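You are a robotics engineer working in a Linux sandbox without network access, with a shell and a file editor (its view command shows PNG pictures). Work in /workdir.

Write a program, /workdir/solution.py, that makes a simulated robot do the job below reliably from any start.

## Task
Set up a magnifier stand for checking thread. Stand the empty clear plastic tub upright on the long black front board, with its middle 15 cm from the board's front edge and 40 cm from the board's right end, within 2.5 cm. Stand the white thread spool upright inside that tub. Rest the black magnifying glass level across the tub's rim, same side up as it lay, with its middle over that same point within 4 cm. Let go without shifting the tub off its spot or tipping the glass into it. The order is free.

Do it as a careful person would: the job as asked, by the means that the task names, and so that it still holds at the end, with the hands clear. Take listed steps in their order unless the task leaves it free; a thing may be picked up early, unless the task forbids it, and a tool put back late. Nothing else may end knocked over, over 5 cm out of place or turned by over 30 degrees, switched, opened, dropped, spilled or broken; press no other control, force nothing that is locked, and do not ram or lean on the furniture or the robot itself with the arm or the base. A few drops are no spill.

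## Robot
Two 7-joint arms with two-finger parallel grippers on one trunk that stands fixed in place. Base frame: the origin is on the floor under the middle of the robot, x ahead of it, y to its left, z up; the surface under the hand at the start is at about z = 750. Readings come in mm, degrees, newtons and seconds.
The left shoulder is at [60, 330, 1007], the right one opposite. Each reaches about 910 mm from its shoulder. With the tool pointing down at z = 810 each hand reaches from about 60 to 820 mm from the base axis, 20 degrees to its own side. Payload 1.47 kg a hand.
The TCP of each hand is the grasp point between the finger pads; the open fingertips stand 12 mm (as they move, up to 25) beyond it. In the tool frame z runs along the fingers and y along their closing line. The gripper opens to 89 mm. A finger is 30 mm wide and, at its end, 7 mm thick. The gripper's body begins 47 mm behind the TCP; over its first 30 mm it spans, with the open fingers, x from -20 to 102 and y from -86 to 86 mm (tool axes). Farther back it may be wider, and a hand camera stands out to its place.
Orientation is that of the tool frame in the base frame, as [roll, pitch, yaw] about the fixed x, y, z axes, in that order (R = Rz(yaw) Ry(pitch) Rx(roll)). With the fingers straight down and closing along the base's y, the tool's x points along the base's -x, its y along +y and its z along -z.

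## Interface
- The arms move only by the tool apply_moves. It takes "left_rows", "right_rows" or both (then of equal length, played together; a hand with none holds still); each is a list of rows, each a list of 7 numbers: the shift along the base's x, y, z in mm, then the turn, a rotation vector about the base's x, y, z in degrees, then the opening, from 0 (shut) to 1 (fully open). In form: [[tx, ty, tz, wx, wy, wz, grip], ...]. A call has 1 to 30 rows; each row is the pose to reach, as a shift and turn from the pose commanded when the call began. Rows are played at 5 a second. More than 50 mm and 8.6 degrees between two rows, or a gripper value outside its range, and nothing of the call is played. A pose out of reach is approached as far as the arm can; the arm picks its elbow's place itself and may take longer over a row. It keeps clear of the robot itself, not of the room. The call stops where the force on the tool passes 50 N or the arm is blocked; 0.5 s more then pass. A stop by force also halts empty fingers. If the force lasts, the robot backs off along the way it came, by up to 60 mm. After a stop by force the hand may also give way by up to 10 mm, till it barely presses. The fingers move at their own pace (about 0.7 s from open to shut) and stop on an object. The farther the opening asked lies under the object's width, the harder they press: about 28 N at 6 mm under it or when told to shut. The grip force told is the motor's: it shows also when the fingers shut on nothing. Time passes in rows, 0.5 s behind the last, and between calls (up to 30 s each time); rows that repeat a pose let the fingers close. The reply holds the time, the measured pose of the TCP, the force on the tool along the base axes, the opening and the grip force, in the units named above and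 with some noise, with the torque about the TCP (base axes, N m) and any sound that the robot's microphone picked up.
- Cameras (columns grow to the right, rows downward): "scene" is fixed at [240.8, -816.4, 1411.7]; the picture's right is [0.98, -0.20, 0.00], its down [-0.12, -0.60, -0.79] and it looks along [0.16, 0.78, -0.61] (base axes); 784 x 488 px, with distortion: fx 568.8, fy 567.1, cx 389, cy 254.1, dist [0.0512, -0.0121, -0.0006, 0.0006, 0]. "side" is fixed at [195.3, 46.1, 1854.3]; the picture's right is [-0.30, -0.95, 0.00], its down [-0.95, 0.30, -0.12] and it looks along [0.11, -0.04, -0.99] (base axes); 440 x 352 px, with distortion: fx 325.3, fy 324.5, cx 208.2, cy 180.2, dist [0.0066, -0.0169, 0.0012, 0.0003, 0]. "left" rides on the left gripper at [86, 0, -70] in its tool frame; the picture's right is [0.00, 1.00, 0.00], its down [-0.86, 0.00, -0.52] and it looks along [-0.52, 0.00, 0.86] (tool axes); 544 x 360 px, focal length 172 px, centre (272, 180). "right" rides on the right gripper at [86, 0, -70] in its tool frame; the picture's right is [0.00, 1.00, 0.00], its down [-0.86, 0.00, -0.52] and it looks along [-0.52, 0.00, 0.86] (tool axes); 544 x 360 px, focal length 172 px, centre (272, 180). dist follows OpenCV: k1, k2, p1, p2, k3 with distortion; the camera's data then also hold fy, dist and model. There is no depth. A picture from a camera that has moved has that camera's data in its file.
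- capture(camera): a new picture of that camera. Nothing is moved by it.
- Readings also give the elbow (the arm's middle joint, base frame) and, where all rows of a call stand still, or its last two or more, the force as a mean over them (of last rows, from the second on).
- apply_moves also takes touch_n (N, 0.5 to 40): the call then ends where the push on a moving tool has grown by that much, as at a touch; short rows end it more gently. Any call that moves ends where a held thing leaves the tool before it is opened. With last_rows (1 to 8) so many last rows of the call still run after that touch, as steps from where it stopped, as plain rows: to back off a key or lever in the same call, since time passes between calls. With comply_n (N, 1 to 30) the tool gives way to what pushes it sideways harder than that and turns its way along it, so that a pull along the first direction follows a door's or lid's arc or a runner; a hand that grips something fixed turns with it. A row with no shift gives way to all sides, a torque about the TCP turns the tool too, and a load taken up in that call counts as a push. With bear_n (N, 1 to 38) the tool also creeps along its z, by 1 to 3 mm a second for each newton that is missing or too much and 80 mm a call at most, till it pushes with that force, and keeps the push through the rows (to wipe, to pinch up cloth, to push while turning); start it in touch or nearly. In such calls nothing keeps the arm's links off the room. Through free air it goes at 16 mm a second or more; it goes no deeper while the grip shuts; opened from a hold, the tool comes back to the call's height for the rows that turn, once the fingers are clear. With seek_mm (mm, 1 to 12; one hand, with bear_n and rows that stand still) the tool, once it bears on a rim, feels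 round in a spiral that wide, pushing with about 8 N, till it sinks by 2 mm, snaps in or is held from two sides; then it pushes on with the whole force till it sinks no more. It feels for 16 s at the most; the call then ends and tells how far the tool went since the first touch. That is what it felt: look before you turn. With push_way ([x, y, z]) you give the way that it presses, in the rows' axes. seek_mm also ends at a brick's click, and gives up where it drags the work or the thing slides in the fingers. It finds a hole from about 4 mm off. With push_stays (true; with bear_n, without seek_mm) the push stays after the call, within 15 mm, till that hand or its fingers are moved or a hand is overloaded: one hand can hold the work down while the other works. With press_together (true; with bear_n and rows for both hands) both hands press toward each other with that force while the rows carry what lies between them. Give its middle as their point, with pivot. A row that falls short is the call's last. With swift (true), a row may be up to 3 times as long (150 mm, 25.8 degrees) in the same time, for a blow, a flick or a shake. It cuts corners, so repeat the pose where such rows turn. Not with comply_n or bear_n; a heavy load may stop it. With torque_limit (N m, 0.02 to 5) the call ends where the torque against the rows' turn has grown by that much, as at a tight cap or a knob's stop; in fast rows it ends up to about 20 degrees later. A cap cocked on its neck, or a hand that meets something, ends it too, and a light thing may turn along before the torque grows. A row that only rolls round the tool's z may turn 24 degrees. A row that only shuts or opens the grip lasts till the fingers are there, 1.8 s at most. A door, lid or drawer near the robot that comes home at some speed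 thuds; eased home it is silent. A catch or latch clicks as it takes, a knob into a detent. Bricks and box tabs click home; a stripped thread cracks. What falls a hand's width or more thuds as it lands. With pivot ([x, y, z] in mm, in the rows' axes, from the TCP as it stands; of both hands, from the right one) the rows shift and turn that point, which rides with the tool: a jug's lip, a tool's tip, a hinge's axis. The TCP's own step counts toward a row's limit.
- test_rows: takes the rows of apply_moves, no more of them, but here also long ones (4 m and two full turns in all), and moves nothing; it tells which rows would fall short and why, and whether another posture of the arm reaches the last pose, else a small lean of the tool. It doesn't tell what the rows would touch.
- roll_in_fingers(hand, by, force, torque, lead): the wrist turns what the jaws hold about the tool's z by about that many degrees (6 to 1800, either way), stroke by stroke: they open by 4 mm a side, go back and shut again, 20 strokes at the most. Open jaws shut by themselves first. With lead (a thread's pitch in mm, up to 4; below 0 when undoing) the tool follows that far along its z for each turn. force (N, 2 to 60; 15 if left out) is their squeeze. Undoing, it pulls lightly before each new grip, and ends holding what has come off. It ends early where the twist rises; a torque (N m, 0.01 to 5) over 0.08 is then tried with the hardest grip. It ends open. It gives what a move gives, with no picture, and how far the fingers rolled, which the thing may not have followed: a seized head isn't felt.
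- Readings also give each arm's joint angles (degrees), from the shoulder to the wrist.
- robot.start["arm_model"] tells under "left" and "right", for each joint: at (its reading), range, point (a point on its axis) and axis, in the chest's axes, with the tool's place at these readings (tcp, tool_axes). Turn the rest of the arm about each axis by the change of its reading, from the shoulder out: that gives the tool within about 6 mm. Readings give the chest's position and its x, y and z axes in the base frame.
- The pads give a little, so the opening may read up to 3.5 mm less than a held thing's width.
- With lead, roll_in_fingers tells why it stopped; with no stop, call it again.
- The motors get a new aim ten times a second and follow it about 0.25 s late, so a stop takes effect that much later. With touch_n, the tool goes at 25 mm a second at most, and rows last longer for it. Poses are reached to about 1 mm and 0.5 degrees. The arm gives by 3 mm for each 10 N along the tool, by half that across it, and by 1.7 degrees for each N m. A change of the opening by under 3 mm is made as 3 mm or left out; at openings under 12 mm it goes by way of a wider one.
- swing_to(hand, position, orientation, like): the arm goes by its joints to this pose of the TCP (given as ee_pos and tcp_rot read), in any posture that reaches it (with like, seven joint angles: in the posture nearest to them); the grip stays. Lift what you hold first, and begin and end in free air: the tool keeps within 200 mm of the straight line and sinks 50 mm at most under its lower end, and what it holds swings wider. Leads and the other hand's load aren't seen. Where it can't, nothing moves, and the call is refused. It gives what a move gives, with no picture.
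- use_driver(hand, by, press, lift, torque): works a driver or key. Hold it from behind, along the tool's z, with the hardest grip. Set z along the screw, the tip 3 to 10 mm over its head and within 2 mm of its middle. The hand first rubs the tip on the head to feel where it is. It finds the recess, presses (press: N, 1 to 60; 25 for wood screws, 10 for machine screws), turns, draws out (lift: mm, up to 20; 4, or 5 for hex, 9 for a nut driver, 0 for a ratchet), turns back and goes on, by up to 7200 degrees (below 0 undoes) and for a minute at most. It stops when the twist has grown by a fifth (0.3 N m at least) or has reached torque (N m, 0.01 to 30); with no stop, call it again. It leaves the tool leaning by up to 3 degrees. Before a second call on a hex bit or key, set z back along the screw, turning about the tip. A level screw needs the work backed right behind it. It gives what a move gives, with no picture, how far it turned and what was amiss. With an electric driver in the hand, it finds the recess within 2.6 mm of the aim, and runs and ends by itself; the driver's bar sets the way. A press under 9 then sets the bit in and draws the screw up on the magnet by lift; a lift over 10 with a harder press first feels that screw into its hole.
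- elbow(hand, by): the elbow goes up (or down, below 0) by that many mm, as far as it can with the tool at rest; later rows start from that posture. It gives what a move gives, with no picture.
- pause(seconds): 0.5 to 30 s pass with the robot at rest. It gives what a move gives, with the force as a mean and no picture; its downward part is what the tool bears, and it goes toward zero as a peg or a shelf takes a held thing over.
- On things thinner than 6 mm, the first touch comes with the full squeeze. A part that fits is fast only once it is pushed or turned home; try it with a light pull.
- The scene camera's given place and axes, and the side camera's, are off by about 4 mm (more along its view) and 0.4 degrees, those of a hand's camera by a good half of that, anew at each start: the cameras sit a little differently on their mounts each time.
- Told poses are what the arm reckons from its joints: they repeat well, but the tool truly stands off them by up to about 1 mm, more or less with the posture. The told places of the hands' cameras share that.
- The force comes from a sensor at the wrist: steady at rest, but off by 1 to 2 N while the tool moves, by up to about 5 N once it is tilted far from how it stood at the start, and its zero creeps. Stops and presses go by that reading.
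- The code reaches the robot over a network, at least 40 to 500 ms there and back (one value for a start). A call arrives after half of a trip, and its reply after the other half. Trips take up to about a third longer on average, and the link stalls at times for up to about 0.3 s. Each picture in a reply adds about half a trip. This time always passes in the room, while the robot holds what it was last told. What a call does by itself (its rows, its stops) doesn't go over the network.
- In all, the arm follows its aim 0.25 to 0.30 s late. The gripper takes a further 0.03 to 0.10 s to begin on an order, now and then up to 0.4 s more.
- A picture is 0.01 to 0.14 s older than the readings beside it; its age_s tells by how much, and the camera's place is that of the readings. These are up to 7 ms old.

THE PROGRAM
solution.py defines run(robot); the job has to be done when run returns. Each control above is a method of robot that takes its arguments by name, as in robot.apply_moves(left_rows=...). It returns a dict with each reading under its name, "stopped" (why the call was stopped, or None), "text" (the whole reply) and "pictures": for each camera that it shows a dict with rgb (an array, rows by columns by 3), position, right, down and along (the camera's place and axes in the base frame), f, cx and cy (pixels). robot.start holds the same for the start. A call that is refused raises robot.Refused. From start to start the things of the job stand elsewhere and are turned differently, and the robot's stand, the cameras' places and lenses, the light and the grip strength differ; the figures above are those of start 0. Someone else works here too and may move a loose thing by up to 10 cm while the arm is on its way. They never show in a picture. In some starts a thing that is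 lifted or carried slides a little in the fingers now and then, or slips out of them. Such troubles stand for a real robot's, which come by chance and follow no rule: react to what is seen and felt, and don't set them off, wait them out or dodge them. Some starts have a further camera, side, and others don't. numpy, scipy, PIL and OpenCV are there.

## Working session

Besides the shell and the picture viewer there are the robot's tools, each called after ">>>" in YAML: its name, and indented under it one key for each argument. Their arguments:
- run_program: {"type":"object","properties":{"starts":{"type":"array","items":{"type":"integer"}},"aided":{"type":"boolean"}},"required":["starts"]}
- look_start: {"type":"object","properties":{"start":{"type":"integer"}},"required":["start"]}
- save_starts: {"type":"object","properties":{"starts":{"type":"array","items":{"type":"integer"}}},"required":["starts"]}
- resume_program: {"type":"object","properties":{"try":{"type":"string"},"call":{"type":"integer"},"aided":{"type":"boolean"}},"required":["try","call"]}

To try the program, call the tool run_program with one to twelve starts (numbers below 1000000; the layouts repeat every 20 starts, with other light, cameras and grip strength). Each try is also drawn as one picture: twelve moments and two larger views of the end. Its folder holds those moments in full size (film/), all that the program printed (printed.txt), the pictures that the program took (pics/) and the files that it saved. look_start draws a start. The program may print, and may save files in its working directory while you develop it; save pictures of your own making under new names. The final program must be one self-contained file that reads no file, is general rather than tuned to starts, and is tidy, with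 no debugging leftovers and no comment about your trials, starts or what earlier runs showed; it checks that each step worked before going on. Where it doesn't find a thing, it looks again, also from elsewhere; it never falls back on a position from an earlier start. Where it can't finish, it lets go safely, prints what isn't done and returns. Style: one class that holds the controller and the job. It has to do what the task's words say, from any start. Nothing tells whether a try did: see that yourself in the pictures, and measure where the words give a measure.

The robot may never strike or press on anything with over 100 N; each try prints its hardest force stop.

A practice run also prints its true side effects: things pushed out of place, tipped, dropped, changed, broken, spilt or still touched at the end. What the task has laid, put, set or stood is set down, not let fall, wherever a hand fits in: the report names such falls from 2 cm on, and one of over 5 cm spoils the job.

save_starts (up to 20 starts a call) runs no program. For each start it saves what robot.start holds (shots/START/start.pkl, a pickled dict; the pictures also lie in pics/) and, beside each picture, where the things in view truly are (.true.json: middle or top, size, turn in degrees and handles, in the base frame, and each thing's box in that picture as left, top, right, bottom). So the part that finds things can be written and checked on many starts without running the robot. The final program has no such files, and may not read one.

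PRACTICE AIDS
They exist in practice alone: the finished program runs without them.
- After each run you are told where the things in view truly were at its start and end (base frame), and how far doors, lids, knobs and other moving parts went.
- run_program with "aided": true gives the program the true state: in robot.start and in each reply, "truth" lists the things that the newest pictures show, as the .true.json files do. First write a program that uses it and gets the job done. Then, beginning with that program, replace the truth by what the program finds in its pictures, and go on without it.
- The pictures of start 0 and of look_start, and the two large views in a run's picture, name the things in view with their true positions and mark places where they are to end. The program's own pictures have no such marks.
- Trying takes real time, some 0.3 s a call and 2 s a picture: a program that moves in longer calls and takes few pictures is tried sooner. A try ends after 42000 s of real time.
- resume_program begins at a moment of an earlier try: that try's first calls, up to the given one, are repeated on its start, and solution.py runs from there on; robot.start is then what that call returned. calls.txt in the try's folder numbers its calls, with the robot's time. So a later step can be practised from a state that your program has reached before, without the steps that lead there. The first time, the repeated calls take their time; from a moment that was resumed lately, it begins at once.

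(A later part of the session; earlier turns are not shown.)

```bash
cd /workdir && cat src/vision.py src/job.py | diff - solution.py && echo same && wc -l solution.py && cat solution.py | sed -n 1,480p
```

```text
same
947 solution.py
"""Set up a magnifier stand: tub on the board, spool in the tub, magnifying glass across the rim.

Lengths are in mm and angles in degrees, in the robot's base frame. Things are found by fitting
their outlines to the pictures of the hand cameras.
"""
from collections import namedtuple
from contextlib import suppress
from functools import partial

import cv2
import numpy as np
from scipy import ndimage, optimize
from scipy.spatial.transform import Rotation

BOARD_Z = 750.0
SCALE_Z = 763.0
BOARD_DEPTH = 250.0
SPOT_FROM_CORNER = (150.0, 400.0)

TUB_HALF = np.array([58.5, 91.0])
TUB_CORNER = 22.0
TUB_FLANGE = 6.5
TUB_HEIGHT = 66.0
TUB_FLOOR = 4.0
TUB_WALL_SLOPE = 10.7
TUB_WALL_DEPTH = 17.5  # from the rim's outside to the foot of the wall, seen from above
RIM_Z = BOARD_Z + TUB_HEIGHT

SPOOL_RADIUS = 14.0
SPOOL_HALF = 21.5

GLASS_HALF_THICK = 9.0
GLASS_TIPPED = (813.0, -33.0)  # height and rise with the lens down in the tub
LENS_AT = 53.5
LENS_RADII = (37.5, 41.5)
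HANDLE_PROFILE = ((-95, -93, -88, -80, -65, -50, -35, -20, -5, 10),
                  (0, 6, 10.5, 12, 12.7, 12.2, 10.5, 9, 8, 8))

UP = np.array([0.0, 0.0, 1.0])

# A picture with its camera. white and light are the logs of its weakest and its strongest colour,
# and clear marks what the hand doesn't hide.
View = namedtuple("View", "eye axes focal centre white light clear")
# A found thing: its middle, the heading and the rise of its own axis, and how well it fits.
Fix = namedtuple("Fix", "at yaw rise score")


# ---------------------------------------------------------------- geometry

def turn(axes, angles):
    return Rotation.from_euler(axes, angles, degrees=True).as_matrix()


def heading(yaw, rise=0.0):
    yaw, rise = np.radians(yaw), np.radians(rise)
    return np.array([np.cos(yaw) * np.cos(rise), np.sin(yaw) * np.cos(rise), np.sin(rise)])


def wrap(angle, period=360.0):
    return (angle + period / 2) % period - period / 2


def at_height(point, z):
    return np.array([point[0], point[1], z], float)


def flat_distance(a, b):
    return float(np.hypot(a[0] - b[0], a[1] - b[1]))


def tip_length(opening):
    """How far the fingertips stand beyond the TCP at this opening."""
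    return float(np.interp(opening, (0, 28, 40, 60, 89), (25, 25, 24, 21, 12)))


def segments(line):
    line = np.asarray(line, float)
    return np.stack([line[:-1], line[1:]], 1)


def closed_line(corners, count):
    """Evenly spaced points round a polygon, the first one repeated at the end."""
    corners = np.vstack([corners, corners[:1]]).astype(float)
    run = np.r_[0, np.cumsum(np.linalg.norm(np.diff(corners, axis=0), axis=1))]
    marks = np.linspace(0, run[-1], count + 1)
    return np.stack([np.interp(marks, run, column) for column in corners.T], 1)


def rounded_box(half, radius, count):
    ways = heading(np.arange(3.0, 360, 6), np.zeros(60)).T
    return closed_line(np.sign(ways) * np.r_[np.asarray(half) - radius, 0] + ways * radius, count)


def placed(outline, at, yaw, rise=0.0):
    return outline @ turn("yz", (-rise, yaw)).T + at


def tub_gap(tub, points):
    """How far these points lie outside the tub's rim, seen from above; below 0 inside it."""
    local = np.abs((points - tub.at) @ turn("z", tub.yaw))[..., :2] - TUB_HALF + TUB_CORNER
    return np.linalg.norm(np.maximum(local, 0), axis=-1) + np.minimum(local.max(-1), 0) - TUB_CORNER


def in_tub(tub, point):
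    return tub_gap(tub, point) < -15


# Outlines are short segments, directed so that the brighter side is on their left from above.

def tub_outline():
    outer = rounded_box(TUB_HALF, TUB_CORNER, 110)
    inner = rounded_box(TUB_HALF - TUB_FLANGE, TUB_CORNER - TUB_FLANGE, 70)
    return np.vstack([segments(outer), segments(inner[::-1])])


def glass_outline():
    along, width = np.array(HANDLE_PROFILE, float)
    half = np.stack([along, width, 0 * along], 1)
    handle = segments(closed_line(np.vstack([half[::-1] * (1, -1, 1), half[1:]]), 64))
    inner, outer = (rounded_box((r, r), r, 48) + (LENS_AT, 0, 0) for r in LENS_RADII)
    return np.vstack([handle[:-4], segments(inner), segments(outer[::-1])])


def board_outline():
    front = np.linspace((0, 400, 0), (0, 0, 0), 70)
    end = np.linspace((0, 0, 0), (BOARD_DEPTH, 0, 0), 70)
    return np.vstack([segments(front[::-1]), segments(end[::-1])])


TUB_OUTLINE, GLASS_OUTLINE, BOARD_OUTLINE = tub_outline(), glass_outline(), board_outline()
GLASS_HANDLE = GLASS_OUTLINE[:, 0, 0] < LENS_AT - LENS_RADII[1] - 1
GLASS_SPINE = np.array([(along, across, 0) for along in range(-85, 10, 6) for across in (-4, 4)], float)
GLASS_PARTS = [np.vstack([GLASS_OUTLINE[part, 0] + side * GLASS_HALF_THICK * UP for side in (-1, 1)])
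               for part in (GLASS_HANDLE, ~GLASS_HANDLE)]
SPOOL_CORNERS = np.array([(end, SPOOL_RADIUS * np.cos(a), SPOOL_RADIUS * np.sin(a))
                          for end in (-SPOOL_HALF, SPOOL_HALF)
                          for a in np.radians(np.arange(0, 360, 15))])


# ---------------------------------------------------------------- pictures

def make_view(picture, tcp, tool, opening):
    rgb = cv2.GaussianBlur(np.asarray(picture["rgb"], np.float32), (0, 0), 0.7)
    view = View(np.asarray(picture["position"], float),
                np.array([picture["right"], picture["down"], picture["along"]], float),
                np.array([picture["f"], picture.get("fy", picture["f"])], float),
                np.array([picture["cx"], picture["cy"]], float) - 0.5,
                np.log(rgb.min(2) + 20), np.log(rgb.max(2) + 20),
                np.zeros(rgb.shape[:2], np.float32))
    view.clear[3:int(project(view, tcp + tool @ (26, 0, -47))[1]), 3:-3] = 1
    gap, tip = opening / 2 - 1, tip_length(opening) + 2
    finger = ((gap, tip), (gap + 10, tip), (gap, -35), (gap + 17, -35))
    link = ((gap, -30), (gap + 19, -25), (68, -75), (30, -75))
    return hide(view, [tcp + np.array([(x, side * y, z) for x in (-17, 17) for y, z in part]) @ tool.T
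                       for side in (-1, 1) for part in (finger, link)])


def hide(view, bodies):
    """The view without what lies behind these convex bodies, each given by its corners."""
    clear = view.clear.copy()
    for corners in bodies:
        pixels = np.round(project(view, corners)).astype(np.int32)
        cv2.fillConvexPoly(clear, cv2.convexHull(pixels), 0)
    return view._replace(clear=clear)


def project(view, points):
    local = (points - view.eye) @ view.axes.T
    return view.centre + view.focal * local[..., :2] / np.maximum(local[..., 2:], 1.0)


def slide_to(view, points, z):
    """Points moved along their lines of sight to the height z."""
    sight = points - view.eye
    return view.eye + sight * (z - view.eye[2]) / sight[..., 2:]


def sample(image, pixels):
    return ndimage.map_coordinates(image, (pixels[..., 1], pixels[..., 0]), order=1)


def probe(view, tone, edges, reach):
    """For segments in pixels: the tone left, right, ahead and behind, and whether they are seen."""
    way = edges[:, 1] - edges[:, 0]
    way = way * reach / (np.linalg.norm(way, axis=1, keepdims=True) + 1e-9)
    across = way[:, ::-1] * (1, -1)
    pixels = edges.mean(1) + np.stack([across, -across, way, -way])
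    return (*sample(tone, pixels), sample(view.clear, pixels).min(0) > 0.99)


def mean_seen(values, seen, least=0.7):
    """The mean over what is seen, reduced where less than that share is."""
    return float(values[seen].sum() / max(seen.sum(), least * len(seen)))


def edge_score(view, tone, edges, reach, least=0.7):
    bright, dark, _, _, seen = probe(view, tone, edges, reach)
    return mean_seen((bright - dark) / (np.abs(bright - dark) + 0.15), seen, least)


def silhouette(view, edges, thick):
    """Pixels of the outline of a dark thing with sides 2 * thick high (below 0 for a bright
    thing): the top of a side shows on the far side, its foot on the near side."""
    way, sight = edges[:, 1] - edges[:, 0], edges[:, 0] - view.eye
    away = np.cross(way, sight)[:, 2] / np.linalg.norm(way, axis=1) / np.linalg.norm(sight, axis=1)
    return project(view, edges + thick * np.tanh(4 * away)[:, None, None] * UP)


def climb(score, start, steps):
    """The parameters near start at which score(parameters, reach) peaks, and that peak."""
    best = np.asarray(start, float)
    for reach, scale in ((2.5, 1.0), (1.2, 0.5)):
        simplex = np.vstack([best, best + np.diag(steps) * scale])
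        result = optimize.minimize(lambda p: -score(p, reach), best, method="Nelder-Mead",
                                   options={"initial_simplex": simplex, "xatol": 0.2,
                                            "fatol": 2e-3, "maxfev": 60 * len(best)})
        best = result.x
    return best, -float(result.fun)


def plan(view, tone, z, region, pad, cell):
    """The picture redrawn on the level plane at z: cell positions, tone and where it is seen."""
    x, y = (np.arange(low - pad * cell, high + pad * cell, cell) for low, high in zip(*region))
    grid = np.stack(np.meshgrid(x, y, [z], indexing="ij"), -1)[:, :, 0]
    pixels = project(view, grid)
    return grid, sample(tone, pixels), sample(view.clear, pixels) > 0.99


def peaks(image, size, count):
    rows, columns = np.nonzero((image == ndimage.maximum_filter(image, size)) & (image > 0))
    order = np.argsort(-image[rows, columns])[:count]
    return list(zip(rows[order], columns[order]))


def scan(view, tone, outline, z, region, yaws, rise=0.0, cell=2.0, signed=True):
    """Likely poses, best first, of an outline whose origin lies in region at the height z."""
    middle = at_height(np.mean(region, 0), z)
    shapes = [slide_to(view, placed(outline, middle, yaw, rise), z) - middle for yaw in yaws]
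    pad = int(np.abs(shapes).max() / cell) + 2
    grid, flat, seen = plan(view, tone, z, region, pad, cell)
    slope = np.gradient(cv2.GaussianBlur(flat, (0, 0), 0.8))
    slope = (slope[0] + 1j * slope[1]) * ndimage.binary_erosion(seen, iterations=2)
    power, faint = (1, 0.04) if signed else (2, 0.015)
    field = np.exp(1j * power * np.angle(slope)) * np.abs(slope) / (np.abs(slope) + faint)
    field = np.dstack([field.real, field.imag]).astype(np.float32)
    found = []
    for yaw, edges in zip(yaws, shapes):
        way = edges[:, 1] - edges[:, 0]
        normal = power * np.arctan2(way[:, 0], -way[:, 1])
        cells = np.round(edges.mean(1)[:, :2] / cell).astype(int) + pad
        stencil = np.zeros((2 * pad + 1, 2 * pad + 1, 2), np.float32)
        np.add.at(stencil, tuple(cells.T), np.stack([np.cos(normal), np.sin(normal)], 1))
        match = cv2.matchTemplate(field, stencil, cv2.TM_CCORR)
        found += [Fix(grid[i + pad, j + pad], yaw, rise, match[i, j]) for i, j in peaks(match, 7, 4)]
    return ranked(found)


def ranked(fixes):
    return sorted(fixes, key=lambda fix: -fix.score)


def distinct(fixes, count):
    kept = []
    for fix in fixes:
        if len(kept) < count and all(flat_distance(fix.at, other.at) > 12
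                                     or abs(wrap(fix.yaw - other.yaw)) > 10 for other in kept):
            kept.append(fix)
    return kept


def best_of(fixes, least=-np.inf):
    return next((fix for fix in ranked(filter(None, fixes)) if fix.score >= least), None)


def refine(views, score, start, level=None, free_z=0.0, free_rise=0.0):
    """Fit a pose near start, its height and rise free by up to free_z and free_rise.

    Pictures tell a height poorly, so the result is put on the known level.
    """
    middle = views[0]._replace(eye=np.mean([view.eye for view in views], 0))

    def pose(p):
        at = slide_to(middle, at_height(p, start.at[2]), start.at[2] + free_z * np.tanh(p[3] / 8))
        return at, p[2], start.rise + free_rise * np.tanh(p[4] / 8)
    p, value = climb(lambda p, reach: np.mean([score(view, *pose(p), reach) for view in views]),
                     (*start.at[:2], start.yaw, 0, 0), (3, 3, 2, 3, 3))
    at, yaw, rise = pose(p)
    return Fix(slide_to(middle, at, level or start.at[2]), yaw, rise, value)


def around(point, radius):
    return np.asarray(point)[:2] - radius, np.asarray(point)[:2] + radius


# ---------------------------------------------------------------- finding things

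def board_score(view, at, yaw, rise, reach):
    edges = project(view, placed(BOARD_OUTLINE, at, yaw))
    scores = [edge_score(view, view.light, edge, reach) for edge in np.split(edges, 2)]
    return 0.8 * min(scores) + 0.2 * max(scores)


def find_board(view, region):
    """The board's front right corner; its yaw heads from the front edge to the back."""
    starts = scan(view, view.light, BOARD_OUTLINE, BOARD_Z, region, np.arange(-20.0, 21), cell=4.0)
    return best_of([refine([view], board_score, start) for start in distinct(starts, 4)], 0.55)


def tub_score(view, at, yaw, rise, reach):
    return edge_score(view, view.white, silhouette(view, placed(TUB_OUTLINE, at, yaw), -2), reach)


def find_tub(views, region, least=0.5):
    """The middle of the tub's rim; its yaw heads across the tub."""
    yaws = np.arange(-90.0, 90, 3)
    starts = [start for view in views for z in (RIM_Z - 2, RIM_Z + 2, RIM_Z + 6)
              for start in distinct(scan(view, view.white, TUB_OUTLINE, z, region, yaws), 2)]
    return best_of([refine(views, tub_score, start, RIM_Z, 10) for start in starts], least)


def glass_score(view, at, yaw, rise, reach):
    """Edges of either sign count, as the glass may lie on black, if their inner side is dark."""
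    sight = view.eye - at
    if sight @ heading(yaw, rise + 90) < 0.3 * np.linalg.norm(sight):
        return -1.0
    edges = silhouette(view, placed(GLASS_OUTLINE, at, yaw, rise), 4)
    outer, inner, ahead, behind, seen = probe(view, view.light, edges, reach)
    pixels = project(view, placed(GLASS_SPINE, at, yaw, rise))
    spine = sample(view.light, pixels)
    body = min(np.median(spine), np.log(140))
    blotches = np.abs(spine - body) + np.maximum(spine - sample(view.white, pixels) - 0.25, 0)
    across, along = np.abs(outer - inner), np.abs(ahead - behind)
    darkness = np.clip(1 - (np.minimum(inner, outer + 0.5) - body - 0.25) / 0.5, 0, 1)
    fit = darkness * (across - along) / (across + along + 0.06)
    parts = [mean_seen(fit[part], seen[part]) for part in (GLASS_HANDLE, ~GLASS_HANDLE)]
    return 0.65 * min(parts) + 0.35 * max(parts) - 0.5 * float(blotches.mean())


def find_glass(views, region, z, rise=0.0, least=0.28, yaws=range(-180, 180, 3)):
    """The middle of the glass at the height z; its yaw heads from the handle to the lens.

    The handle's sheen can pass for its edge, so the best fit is also tried swung about the lens.
    """
    starts = [start for view in views
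              for start in scan(view, view.light, GLASS_OUTLINE, z, region, yaws, rise, signed=False)[:300]]
    starts = ranked(start._replace(score=sum(glass_score(view, *start[:3], 1.8) for view in views))
                    for start in starts)
    fixes = ranked(refine(views, glass_score, start, z, 12, 7) for start in distinct(starts, 5))
    swung = [Fix(fix.at + LENS_AT * (heading(fix.yaw, rise) - heading(yaw, rise)), yaw, rise, 0.0)
             for fix in fixes[:1] for yaw in fix.yaw + np.array([-8, -4, 4, 8])]
    return best_of(fixes + [refine(views, glass_score, start, z, 12, 7) for start in swung], least)


def find_glass_on_tub(tub, views, region):
    """The glass across the tub, level on the rim or tipped into it."""
    yaws = tub.yaw + np.r_[-30:31:3, 150:211:3]
    fixes = [find_glass(views, region, z, rise, 0.2, yaws)
             for z, rise in ((RIM_Z + GLASS_HALF_THICK, 0.0), GLASS_TIPPED)]
    return best_of(fix for fix in fixes if fix and tub_gap(tub, fix.at) < 10)


def spool_score(view, at, yaw, rise, reach, shown=0.9):
    pixels = project(view, placed(SPOOL_CORNERS, at, yaw, rise)).astype(np.float32)
    hull = cv2.convexHull(pixels, clockwise=True)[:, 0]
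    return edge_score(view, view.white, segments(closed_line(hull, 48)), reach, shown)


def shows_hole(view, at, yaw, rise):
    """Whether the end of the spool that heads this way has the dark hole that marks its top."""
    middles = np.array([(SPOOL_HALF, y, z) for y in range(-6, 7) for z in range(-6, 7)], float)
    rings = middles[:, None] + [(0, *7.5 * heading(angle)[:2]) for angle in range(0, 360, 45)]
    middle, ring = (sample(view.white, project(view, placed(points, at, yaw, rise)))
                    for points in (middles, rings))
    return (ring.min(1) - middle).max() > 0.1


def bright_spots(view, region, count):
    """Places in region with something small and white at the spool's height."""
    pad = 20
    grid, flat, seen = plan(view, view.white, BOARD_Z + 20, region, pad, 2.0)
    weight = seen.astype(np.float32)
    near, wide = (cv2.GaussianBlur(flat * weight, (0, 0), blur)
                  / (cv2.GaussianBlur(weight, (0, 0), blur) + 1e-6) for blur in (4, 10))
    spots = peaks(((near - wide) * seen)[pad:-pad, pad:-pad], 11, count)
    return [grid[i + pad, j + pad] for i, j in spots]


def find_spool(views, region, floor=BOARD_Z, least=0.62, shown=0.9):
    """The middle of the spool, of whose outline the share shown has to be in sight.

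    Its rise is 90 if it stands upright, -90 if it stands on its head, and 0 if it lies along its yaw.
    """
    score = partial(spool_score, shown=shown)
    postures = ((SPOOL_HALF, 90.0, (0.0,)), (SPOOL_RADIUS, 0.0, np.arange(0.0, 180, 20)))
    shifts = [np.array([x, y, 0.0]) for x in range(-12, 13, 4) for y in range(-12, 13, 4)]
    spots = [(view, spot) for view in views for spot in bright_spots(view, region, 6)]
    fixes = []
    for height, rise, yaws in postures:
        starts = [Fix(slide_to(view, spot, floor + height) + shift, yaw, rise, 0.0)
                  for view, spot in spots for shift in shifts for yaw in yaws]
        starts = ranked(start._replace(score=sum(score(view, *start[:3], 2.5) for view in views))
                        for start in starts)
        fixes += [refine(views, score, start, free_z=4) for start in distinct(starts, 5)]
    fix = best_of(fixes, least)
    if fix and fix.rise and not any(shows_hole(view, *fix[:3]) for view in views):
        return fix._replace(rise=-90.0)
    return fix


# ---------------------------------------------------------------- the job

SIDE = {"left": 1, "right": -1}
SHOULDER = (60.0, 330.0)
FULL_OPEN = 89.0
TOOL_DOWN = np.diag([-1.0, 1.0, -1.0])
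TRAVEL_Z = 890.0
HOVER = 105.0
LIFT = 16.0
OVER_RIM = 20.0
ASIDE = 235.0
LEAN = 20.0
TO_FLANGE = 9.0  # a finger at the middle of a lying spool would jam between its flanges
TUB_TOLERANCE = 14.0
GLASS_TOLERANCE = 24.0
ROUNDS = 24
PARK = (360.0, 450.0, 1000.0)
PARK_JOINTS = [-22.0, -28.0, 0.0, 140.0, 0.0, 68.0, -157.0]

# Where and how the TCP takes a thing, how far the fingers open, the width they should meet, and
# the attitude for the look from above, if that is another.
Grip = namedtuple("Grip", "at attitude opening width viewing", defaults=[None])
# What a carried thing sweeps with the fingers: a level capsule along the hand's heading.
Bulk = namedtuple("Bulk", "half_length radius half_height")
SPOOL_BULK = Bulk(0.0, 35.0, SPOOL_HALF)
GLASS_BULK = Bulk(LENS_AT, LENS_RADII[1], GLASS_HALF_THICK)

STEPS = ("the tub standing on its spot", "the spool upright in the tub",
         "the magnifying glass level across the rim")


class Trouble(Exception):
    """A step did not go as planned."""


class MagnifierStand:
    """Looks at the stand, does the first step that is missing, and looks again.

    One hand works at a time while the other is parked. Its attitude is a yaw, pitch and roll from
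    pointing straight down. While it holds a thing, positions are those of that thing's middle.
    """

    def __init__(self, robot):
        self.robot = robot
        self.state = robot.start
        self.hand = "left"
        self.opening = FULL_OPEN
        self.load = np.zeros(3)
        self.held_width = None
        self.board = self.spot = None
        self.spool_set_down = self.glass_taken = self.glass_removed = False

    # ------------------------------------------------------------ the hand

    def tcp(self):
        return np.array(self.state[f"{self.hand}_ee_pos"], float)

    def tool(self):
        return turn("xyz", self.state[f"{self.hand}_tcp_rot"])

    def width(self):
        return self.state[f"{self.hand}_grip_width"]

    def position(self):
        return self.tcp() + self.tool() @ self.load

    def attitude(self):
        yaw, pitch, roll = Rotation.from_matrix(self.tool() @ TOOL_DOWN).as_euler("ZYX", True)
        middle = 110 * SIDE[self.hand]
        return np.array([middle + wrap(yaw - middle), pitch, roll])
```

```bash
cd /workdir && sed -n 480,960p solution.py
```

```text
    def bearing(self, point):
        """How far outward this point lies from the shoulder; the wrist turns little further in."""
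        return np.degrees(np.arctan2(SIDE[self.hand] * point[1] - SHOULDER[1], point[0] - SHOULDER[0]))

    def easy_yaw(self, point):
        return SIDE[self.hand] * max(self.bearing(point) + 12, 0.0)

    def yaw_along(self, point, yaw):
        """The yaw along this line, one way or the other, that the wrist reaches at point."""
        side, least = SIDE[self.hand], self.bearing(point) - 3
        return side * (least + (side * yaw - least) % 180)

    def holding(self):
        return self.held_width is not None and abs(self.width() - self.held_width) < 2.5

    def play(self, poses, touch):
        """Send poses, each a position followed by an attitude, as the rows of one call."""
        rows = []
        for pose in poses:
            aim = turn("ZYX", pose[3:]) @ TOOL_DOWN
            rows.append([*(pose[:3] - aim @ self.load - self.tcp()).tolist(),
                         *Rotation.from_matrix(aim @ self.tool().T).as_rotvec(True).tolist(),
                         self.opening / FULL_OPEN])
        options = {"touch_n": touch} if touch else {}
        self.state = self.robot.apply_moves(**{f"{self.hand}_rows": rows}, **options)
        if self.held_width is not None and not self.holding():
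            raise Trouble("the load slipped out of the fingers")

    def follow(self, corners, step, rest=0, touch=None):
        """Go straight from pose to pose, step mm a row. Tells whether it got there without a touch."""
        poses = [np.r_[self.position(), self.attitude()]]
        for corner in corners:
            change = corner - poses[-1]
            count = int(max(np.linalg.norm(change[:3]) / step, np.abs(change[3:]).sum() / 7)) + 1
            poses += list(np.linspace(poses[-1], corner, count + 1))
        poses = poses[2:] + poses[-1:] * rest
        for batch in np.array_split(poses, -(-len(poses) // 30)):
            self.play(batch, touch)
            if self.state["stopped"] and touch:
                return False
            if self.state["stopped"]:
                raise Trouble(self.state["stopped"])
        if (np.linalg.norm(poses[-1][:3] - self.position()) > 8
                or np.abs(poses[-1][3:] - self.attitude()).max() > 5):
            raise Trouble(f"the {self.hand} hand fell short of its aim")
        return True

    def move(self, to=None, attitude=None, opening=None, step=40.0, rest=0, touch=None):
        self.opening = self.opening if opening is None else opening
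        pose = np.r_[self.position() if to is None else to,
                     self.attitude() if attitude is None else attitude]
        return self.follow([pose], step, rest, touch)

    def travel(self, to, attitude, opening=FULL_OPEN):
        """Take the empty hand to a pose, passing above everything on the board."""
        if self.tcp()[2] < TRAVEL_Z - 5:
            self.move(at_height(self.tcp(), TRAVEL_Z))
        self.move(at_height(to, max(to[2], TRAVEL_Z)), attitude, opening)
        if to[2] < TRAVEL_Z - 5:
            self.move(to)

    def park(self):
        """Take the hand to the side, and set the elbow, which wanders in long moves, upright."""
        side = SIDE[self.hand]
        self.travel(np.multiply(PARK, (1, side, 1)), (45 * side, 0, 0))
        with suppress(self.robot.Refused):
            self.state = self.robot.swing_to(hand=self.hand, position=self.tcp().tolist(),
                                             orientation=list(self.state[f"{self.hand}_tcp_rot"]),
                                             like=PARK_JOINTS)

    def use(self, hand):
        if hand != self.hand:
            self.park()
            self.hand = hand

    def look(self):
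        picture = self.robot.capture(camera=self.hand)["pictures"][self.hand]
        return make_view(picture, self.tcp(), self.tool(), self.width())

    def look_from(self, point):
        self.travel(point, (self.easy_yaw(point), 0, 0))
        return self.look()

    # ------------------------------------------------------------ handling things

    def grasp(self, fix, find, score, least, choose):
        """Take and lift a thing, following it if it is moved meanwhile; gives its last fix.

        find(views, region) finds it, choose(fix) gives the Grip, and with the fingers around it
        its score must reach least, unless a second look from above shows it unmoved.
        """
        misses = 0
        for _ in range(7):
            grip = choose(fix)
            viewing = grip.viewing or grip.attitude
            self.travel(grip.at + HOVER * turn("ZYX", viewing)[:, 2], viewing, grip.opening)
            old, fix = fix, find([self.look()], around(fix.at, 130))
            if fix is None:
                raise Trouble("the thing to take is no longer in sight")
            if flat_distance(old.at, fix.at) > 15:
                misses = 0
                continue
            grip = choose(fix)
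            back = turn("ZYX", grip.attitude)[:, 2]
            self.move(grip.at + 65 * back, grip.attitude, grip.opening)
            if not self.move(grip.at - 6 * max(misses - 1, 0) * back, step=4, touch=3):
                self.move(self.tcp() + 2 * back)
            close = refine([self.look()], score, fix, free_z=5)
            there = close.score > least and flat_distance(close.at, fix.at) < 20
            if (there or misses) and (self.tcp() - grip.at) @ back < 15:
                self.move(opening=max(grip.width - 14, 0), rest=2)
                if abs(self.width() - grip.width) < 3 + grip.width / 10:
                    self.held_width, self.load = self.width(), (fix.at - self.tcp()) @ self.tool()
                    self.move(self.position() + LIFT * UP, step=6)
                    return fix
                self.move(opening=grip.opening, rest=1)
            self.move(grip.at + 65 * back, step=20)
            misses += 1
        raise Trouble("no good grip was found")

    def carry(self, to, attitude, bulk, tub):
        """Bring the load to a pose, rising over the rim only where the tub is in the way."""
        line = np.linspace(np.r_[self.position(), self.attitude()], np.r_[to, attitude], 50)
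        spine = np.linspace(-1, 1, 7)[:, None] * bulk.half_length
        near = [i for i, pose in enumerate(line)
                if tub_gap(tub, pose[:3] + spine * heading(pose[3])).min() < bulk.radius + 15]
        corners = []
        if near:
            first, last = line[max(near[0] - 1, 0)], line[min(near[-1] + 1, len(line) - 1)]
            droop = 2 * bulk.half_length * abs(np.sin(np.radians(first[4] - attitude[1])))
            high = RIM_Z + OVER_RIM + bulk.half_height + droop
            corners = [np.r_[pose[:2], z, pose[3:]]
                       for pose, z in ((first, line[0, 2]), (first, high), (last, high), (last, to[2]))]
        self.follow(corners + [line[-1]], 18)

    def set_down(self, z):
        """Lower the load, whose middle rests at about z, till it bears; then let it go."""
        if self.position()[2] > z + 35:
            self.move(at_height(self.position(), z + 30), step=16)
        below = at_height(self.position(), z - 15)
        self.move(below, step=2.5, touch=3)
        if self.position()[2] > z + 5:
            self.move(self.position() + 2 * UP)
            self.move(below, step=2.0, touch=4)
        self.release()

    def release(self):
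        self.held_width, self.load = None, np.zeros(3)
        self.move(opening=min(max(self.width() + 20, 40), FULL_OPEN), rest=1)
        self.move(self.tcp() - 70 * self.tool()[:, 2], step=16)

    def let_go(self):
        """After a trouble: put down what is still held, and get the hand clear."""
        with suppress(Trouble, self.robot.Refused):
            if self.holding():
                self.move(at_height(self.position(), BOARD_Z), step=3, touch=3)
        with suppress(Trouble, self.robot.Refused):
            if self.held_width is not None or self.tcp()[2] < TRAVEL_Z - 5:
                self.release()

    def lay_aside(self, side, attitude, bulk, tub, z):
        """Put the load on the free board to one side of the spot."""
        place = self.on_board(SPOT_FROM_CORNER[0], SPOT_FROM_CORNER[1] + side * ASIDE, z + LIFT)
        self.carry(place, attitude, bulk, tub)
        self.set_down(z)

    def bring_over_tub(self, attitude, bulk, tub):
        """Carry the load over the tub's middle; if the tub has been moved, give its new fix."""
        self.carry(at_height(tub.at, RIM_Z + OVER_RIM + bulk.half_height), attitude, bulk, tub)
        views = [self.look()]
        now = (best_of([refine(views, tub_score, tub, RIM_Z, 10)], 0.5)
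               or find_tub(views, around(tub.at, 130), 0.45))
        return now if now and flat_distance(now.at, tub.at) > TUB_TOLERANCE else None

    # ------------------------------------------------------------ looking for things

    def on_board(self, back, left, z):
        """The point so far back from the board's front edge and left of its right end."""
        return placed(np.array([back, left, 0.0]), at_height(self.board.at, z), self.board.yaw)

    def depth(self, point):
        """How far this point lies behind the board's front edge."""
        return (point - self.board.at) @ heading(self.board.yaw)

    def board_region(self, view, depth):
        """The part of the board, to this depth, that the view shows well."""
        corner = self.board.at
        return ((corner[0] - 10, max(corner[1] - 10, view.eye[1] - 330)),
                (corner[0] + depth, view.eye[1] + 330))

    def locate_board(self):
        """Find the board's corner in two pictures that agree."""
        self.use("right")
        self.park()
        fixes = []
        for point in ((290, -300, 1000), (290, -420, 980), (350, -360, 1000), (230, -380, 1000),
                      (330, -520, 980), (330, -200, 980)):
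            fix = find_board(self.look_from(point), ((100, -700), (450, -200)))
            for other in fixes if fix else ():
                if flat_distance(fix.at, other.at) < 10 and abs(fix.yaw - other.yaw) < 2:
                    self.board = Fix((fix.at + other.at) / 2, (fix.yaw + other.yaw) / 2, 0.0, fix.score)
                    self.spot = self.on_board(*SPOT_FROM_CORNER, BOARD_Z)
                    return
            fixes += [fix] if fix else []
        raise Trouble("the board's corner was not found")

    def search(self, name, find, sure, lookouts):
        """Look from one place after another till a find is sure; else take the best."""
        fixes = []
        for lookout in lookouts:
            point = self.on_board(*lookout)
            if SIDE[self.hand] * point[1] < -150:
                self.use("left" if point[1] > 0 else "right")
            fixes.append(find(self.look_from(point)))
            if best_of(fixes, sure):
                break
        if not any(fixes):
            raise Trouble(f"the {name} was not found")
        return best_of(fixes)

    def search_tub(self):
        def find(view):
            return find_tub([view], self.board_region(view, 300), 0.55)
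        return self.search("tub", find, 0.65, [(130, left, 980) for left in (720, 950, 480, 220)]
                           + [(200, left, 940) for left in (350, 600, 850)])

    def search_spool(self, tub):
        def find(view):
            return self.find_loose_spool(tub, [view], self.board_region(view, 300))
        return self.search("spool", find, 0.78, [(130, left, 960) for left in (170, 400, 650, 900)]
                           + [(230, left, 920) for left in (500, 280, 60)])

    def search_glass(self, tub):
        def find(view):
            return self.find_loose_glass(tub, [view], around(view.eye + (110, 0, 0), 180))
        on_scale = [(320, 540, 930), (320, 680, 930), (320, 400, 930)]
        on_board = [(170, 580, 930), (170, 250, 930), (170, 800, 930), (70, 500, 930)]
        lookouts = on_board[:1] + on_scale + on_board[1:] if self.glass_taken else on_scale + on_board
        self.use("left")
        return self.search("magnifying glass", find, 0.4, lookouts)

    def find_loose_spool(self, tub, views, region):
        """The spool, on the board or in the tub."""
        fix = find_spool(views, region)
        if fix is None or self.depth(fix.at) > BOARD_DEPTH + 65:
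            return None
        return fix._replace(at=slide_to(views[0], fix.at, fix.at[2] + TUB_FLOOR * in_tub(tub, fix.at)))

    def find_loose_glass(self, tub, views, region):
        """The glass, lying on the board or on the scale behind it."""
        fix = find_glass(views, region, (BOARD_Z + SCALE_Z) / 2 + GLASS_HALF_THICK)
        if fix is None or tub_gap(tub, slide_to(views[0], fix.at, RIM_Z)) < -25:
            return None
        level = (SCALE_Z if self.depth(fix.at) > BOARD_DEPTH + 50 else BOARD_Z) + GLASS_HALF_THICK
        return fix._replace(at=slide_to(views[0], fix.at, level))

    def inspect(self, place):
        """The tub at this place, the spool in it and the glass on it, as seen from both sides."""
        self.use("right" if place[1] < 100 else "left")
        views = [self.look_from(at_height(place + (25, 110 * side, 0), 940))
                 for side in (SIDE[self.hand], -SIDE[self.hand])]
        tub = find_tub(views, around(place, 100))
        if tub is None:
            return None, None, None
        glass = find_glass_on_tub(tub, views, around(tub.at, 95)) if self.glass_taken else None
        if glass:
            views = [hide(view, [placed(part, *glass[:3]) for part in GLASS_PARTS]) for view in views]
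        spools = (find_spool(some, around(tub.at, 80), BOARD_Z + TUB_FLOOR, shown=0.5 if glass else 0.9)
                  for some in (views, views[:1], views[1:]))
        return tub, next((spool for spool in spools if spool and in_tub(tub, spool.at)), None), glass

    # ------------------------------------------------------------ the tub

    def tub_grip(self, tub):
        """A pinch on the middle of the far long wall."""
        yaw = wrap(tub.yaw, 180)
        return Grip(tub.at + (TUB_HALF[0] - 2.5) * heading(yaw) - 2 * UP,
                    (yaw + 90, 0, TUB_WALL_SLOPE), 45.0, 4.5)

    def spool_in_way(self, tub):
        """The spool, if it is where the tub has to pass."""
        way = np.linspace(tub.at, at_height(self.spot, RIM_Z), 30)
        view = self.look_from(at_height(way[15], 980))
        spool = find_spool([view], (way.min(0)[:2] - 130, way.max(0)[:2] + 130), least=0.75)
        if spool and not in_tub(tub, spool.at):
            if min(tub_gap(tub._replace(at=at), spool.at) for at in way) < SPOOL_RADIUS + 12:
                return spool
        return None

    def place_tub(self, tub):
        self.use("left")
        spool = self.spool_in_way(tub)
        if spool:
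            self.take_spool(spool, tub)
            self.lay_aside(-1 if tub.at[1] > self.spot[1] - 60 else 1, self.attitude(), SPOOL_BULK, tub,
                           self.position()[2] - LIFT)
            return
        self.grasp(tub, find_tub, tub_score, 0.35, self.tub_grip)
        self.move(at_height(self.spot, RIM_Z + LIFT), (self.board.yaw + 90, 0, TUB_WALL_SLOPE), step=20)
        self.set_down(RIM_Z)

    # ------------------------------------------------------------ the spool

    def spool_grip(self, spool, tub):
        """A grip on a flange, with the fingers off the tub's walls.

        It leans on a spool that has to be turned, where there is room for that.
        """
        across, ends, lying = 2 * SPOOL_RADIUS, 2 * SPOOL_HALF, spool.rise == 0
        yaw = self.yaw_along(spool.at, spool.yaw) if lying else self.easy_yaw(spool.at)
        if spool.rise < 90 and tub_gap(tub, spool.at) > 130 and self.depth(spool.at) < BOARD_DEPTH - 20:
            at = spool.at - TO_FLANGE * lying * heading(yaw) + 18 * turn("ZYX", (yaw, -LEAN, 0))[:, 2]
            return Grip(at, (yaw, -LEAN, 0), 56.0, across, (yaw, 0, 0))
        if lying:
            ways = [(yaw, across + 16, across, ahead) for ahead in (-TO_FLANGE, TO_FLANGE)]
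            ways += [(self.yaw_along(spool.at, yaw + 90), ends + 16, ends, ahead)
                     for ahead in (0, -9, 9, -18, 18)]
        else:
            ways = [(yaw + SIDE[self.hand] * extra, opening, across, ahead) for ahead in (0, -5, 5, -10, 10)
                    for opening in (60, 44) for extra in range(0, 180, 30)]
        grips = [Grip(placed(np.array([ahead, left, 17.0]), spool.at, yaw), (yaw, 0, 0), opening, width)
                 for left in (0, -5, 5) for yaw, opening, width, ahead in ways]

        def room(grip):
            fingers = np.array([(x, side * (grip.opening / 2 + y), 0)
                                for x in (-15, 0, 15) for y in (0, 10) for side in (-1, 1)])
            gaps = tub_gap(tub, placed(fingers, grip.at, grip.attitude[0]))
            return min(-gaps.max() - TUB_WALL_DEPTH if in_tub(tub, spool.at) else gaps.min(), 4)
        return max(grips, key=room)

    def take_spool(self, spool, tub):
        self.use("right")
        self.spool_set_down = False
        return self.grasp(spool, partial(self.find_loose_spool, tub), spool_score, 0.4,
                          partial(self.spool_grip, tub=tub))

    def turn_spool(self, spool, tub):
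        """Put the held spool on the free board, one step nearer to standing upright.

        From a leaning grip, a quarter turn stands it on the end that faces away from the camera.
        """
        yaw, pitch, _ = self.attitude()
        standing = spool.rise != 0
        right_way = standing or shows_hole(self.look(), self.position(), yaw + 180, 0)
        self.move(at_height(self.position(), BOARD_Z + TUB_FLOOR + SPOOL_HALF + LIFT), (yaw, 0, 0))
        if right_way and pitch < -LEAN / 2:
            attitude, standing = (-90, pitch + 90, 0), not standing
        else:
            attitude = (-45 if right_way else -200, pitch, 0)
        self.lay_aside(-1, attitude, SPOOL_BULK, tub, BOARD_Z + (SPOOL_HALF if standing else SPOOL_RADIUS))

    def place_spool(self, spool, tub):
        """Stand the spool in the tub; one that has fallen over is first stood up on the board."""
        spool = self.take_spool(spool or self.search_spool(tub), tub)
        if spool.rise < 90:
            self.turn_spool(spool, tub)
            return
        if in_tub(tub, spool.at):
            self.move(at_height(tub.at, self.position()[2]), step=10)
        else:
            moved = self.bring_over_tub((0, 0, 0), SPOOL_BULK, tub)
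            if moved:
                self.lay_aside(-1, (-20, 0, 0), SPOOL_BULK, moved, BOARD_Z + SPOOL_HALF)
                return
        self.set_down(BOARD_Z + TUB_FLOOR + SPOOL_HALF)
        self.spool_set_down = True

    # ------------------------------------------------------------ the glass

    def glass_grip(self, glass):
        """A grip on the neck, where it balances; one that has tipped is taken higher up.

        At the end of its reach the hand leans forward.
        """
        tipped = glass.rise < GLASS_TIPPED[1] / 2
        rise = glass.rise if tipped else 0.0
        at = glass.at + (-55 if tipped else -14) * heading(glass.yaw, rise)
        lean = np.clip((flat_distance(at, SHOULDER) - 690) / 4, 0, 20)
        yaw = self.yaw_along(at, glass.yaw)
        attitude = (yaw, -rise * np.cos(np.radians(yaw - glass.yaw)) - lean * np.cos(np.radians(yaw)), 0)
        return Grip(at + 17.5 * turn("ZYX", attitude)[:, 2], attitude, 50.0, 24.0 if tipped else 20.0)

    def take_glass(self, glass, find, tub):
        """Lift the glass, and give the attitude that holds it level and across the tub."""
        self.use("left")
        self.glass_taken = True
        glass = self.grasp(glass, partial(find, tub), glass_score, 0.18, self.glass_grip)
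        yaw, pitch, _ = self.attitude()
        if glass.rise < GLASS_TIPPED[1] / 2:
            pitch += glass.rise * np.cos(np.radians(yaw - glass.yaw))
        return self.yaw_along(tub.at, tub.yaw) + 180 * (yaw > 110), pitch, 0

    def remove_glass(self, glass, tub):
        attitude = self.take_glass(glass, find_glass_on_tub, tub)
        self.glass_removed = True
        self.lay_aside(1, attitude, GLASS_BULK, tub, BOARD_Z + GLASS_HALF_THICK)

    def place_glass(self, glass, tub):
        """Bring the glass in over the tub's end, so that it spans the rim all the way."""
        if glass:
            attitude = self.take_glass(glass, find_glass_on_tub, tub)
        else:
            attitude = self.take_glass(self.search_glass(tub), self.find_loose_glass, tub)
            lengthwise = heading(tub.yaw + 90)
            side = np.sign((self.position() - tub.at) @ lengthwise)
            beside = tub.at + side * (TUB_HALF[1] + GLASS_BULK.radius + 32) * lengthwise
            self.carry(at_height(beside, self.position()[2]), attitude, GLASS_BULK, tub)
        moved = self.bring_over_tub(attitude, GLASS_BULK, tub)
        if moved:
            self.lay_aside(1, attitude, GLASS_BULK, moved, BOARD_Z + GLASS_HALF_THICK)
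        else:
            self.set_down(RIM_Z + GLASS_HALF_THICK)

    # ------------------------------------------------------------ the whole job

    def survey(self):
        """The tub with what is in and on it, and which of the three steps hold.

        The glass goes on only over an upright spool. If it then hides the spool, it is taken off
        once more for a look.
        """
        if self.board is None:
            self.locate_board()
        tub, spool, glass = self.inspect(self.spot)
        if tub is None:
            found = self.search_tub()
            tub, spool, glass = self.inspect(found.at)
            tub = tub or found
        if glass:
            upright = self.glass_removed or (spool is not None and spool.rise != 0)
        else:
            upright = spool is not None and spool.rise == 90
        done = (flat_distance(tub.at, self.spot) < TUB_TOLERANCE,
                upright and self.spool_set_down,
                glass is not None and abs(glass.rise) < 8
                and flat_distance(glass.at, self.spot) < GLASS_TOLERANCE)
        return tub, spool, glass, done

    def next_step(self, tub, spool, glass, done):
        if glass and not (done[0] and done[1] and abs(glass.rise) < 8):
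            self.remove_glass(glass, tub)
        elif not done[0]:
            self.place_tub(tub)
        elif not done[1]:
            self.place_spool(spool, tub)
        else:
            self.place_glass(glass, tub)

    def run(self):
        done = (False, False, False)
        for rounds_left in reversed(range(ROUNDS)):
            try:
                tub, spool, glass, done = self.survey()
                if all(done) or not rounds_left:
                    break
                self.next_step(tub, spool, glass, done)
            except (Trouble, self.robot.Refused) as trouble:
                print(f"Trouble: {trouble}.")
                self.let_go()
        with suppress(Trouble, self.robot.Refused):
            self.park()
        missing = [step for step, holds in zip(STEPS, done) if not holds]
        print("Not done: " + "; ".join(missing) + "." if missing else "The magnifier stand is set up.")


def run(robot):
    MagnifierStand(robot).run()
```

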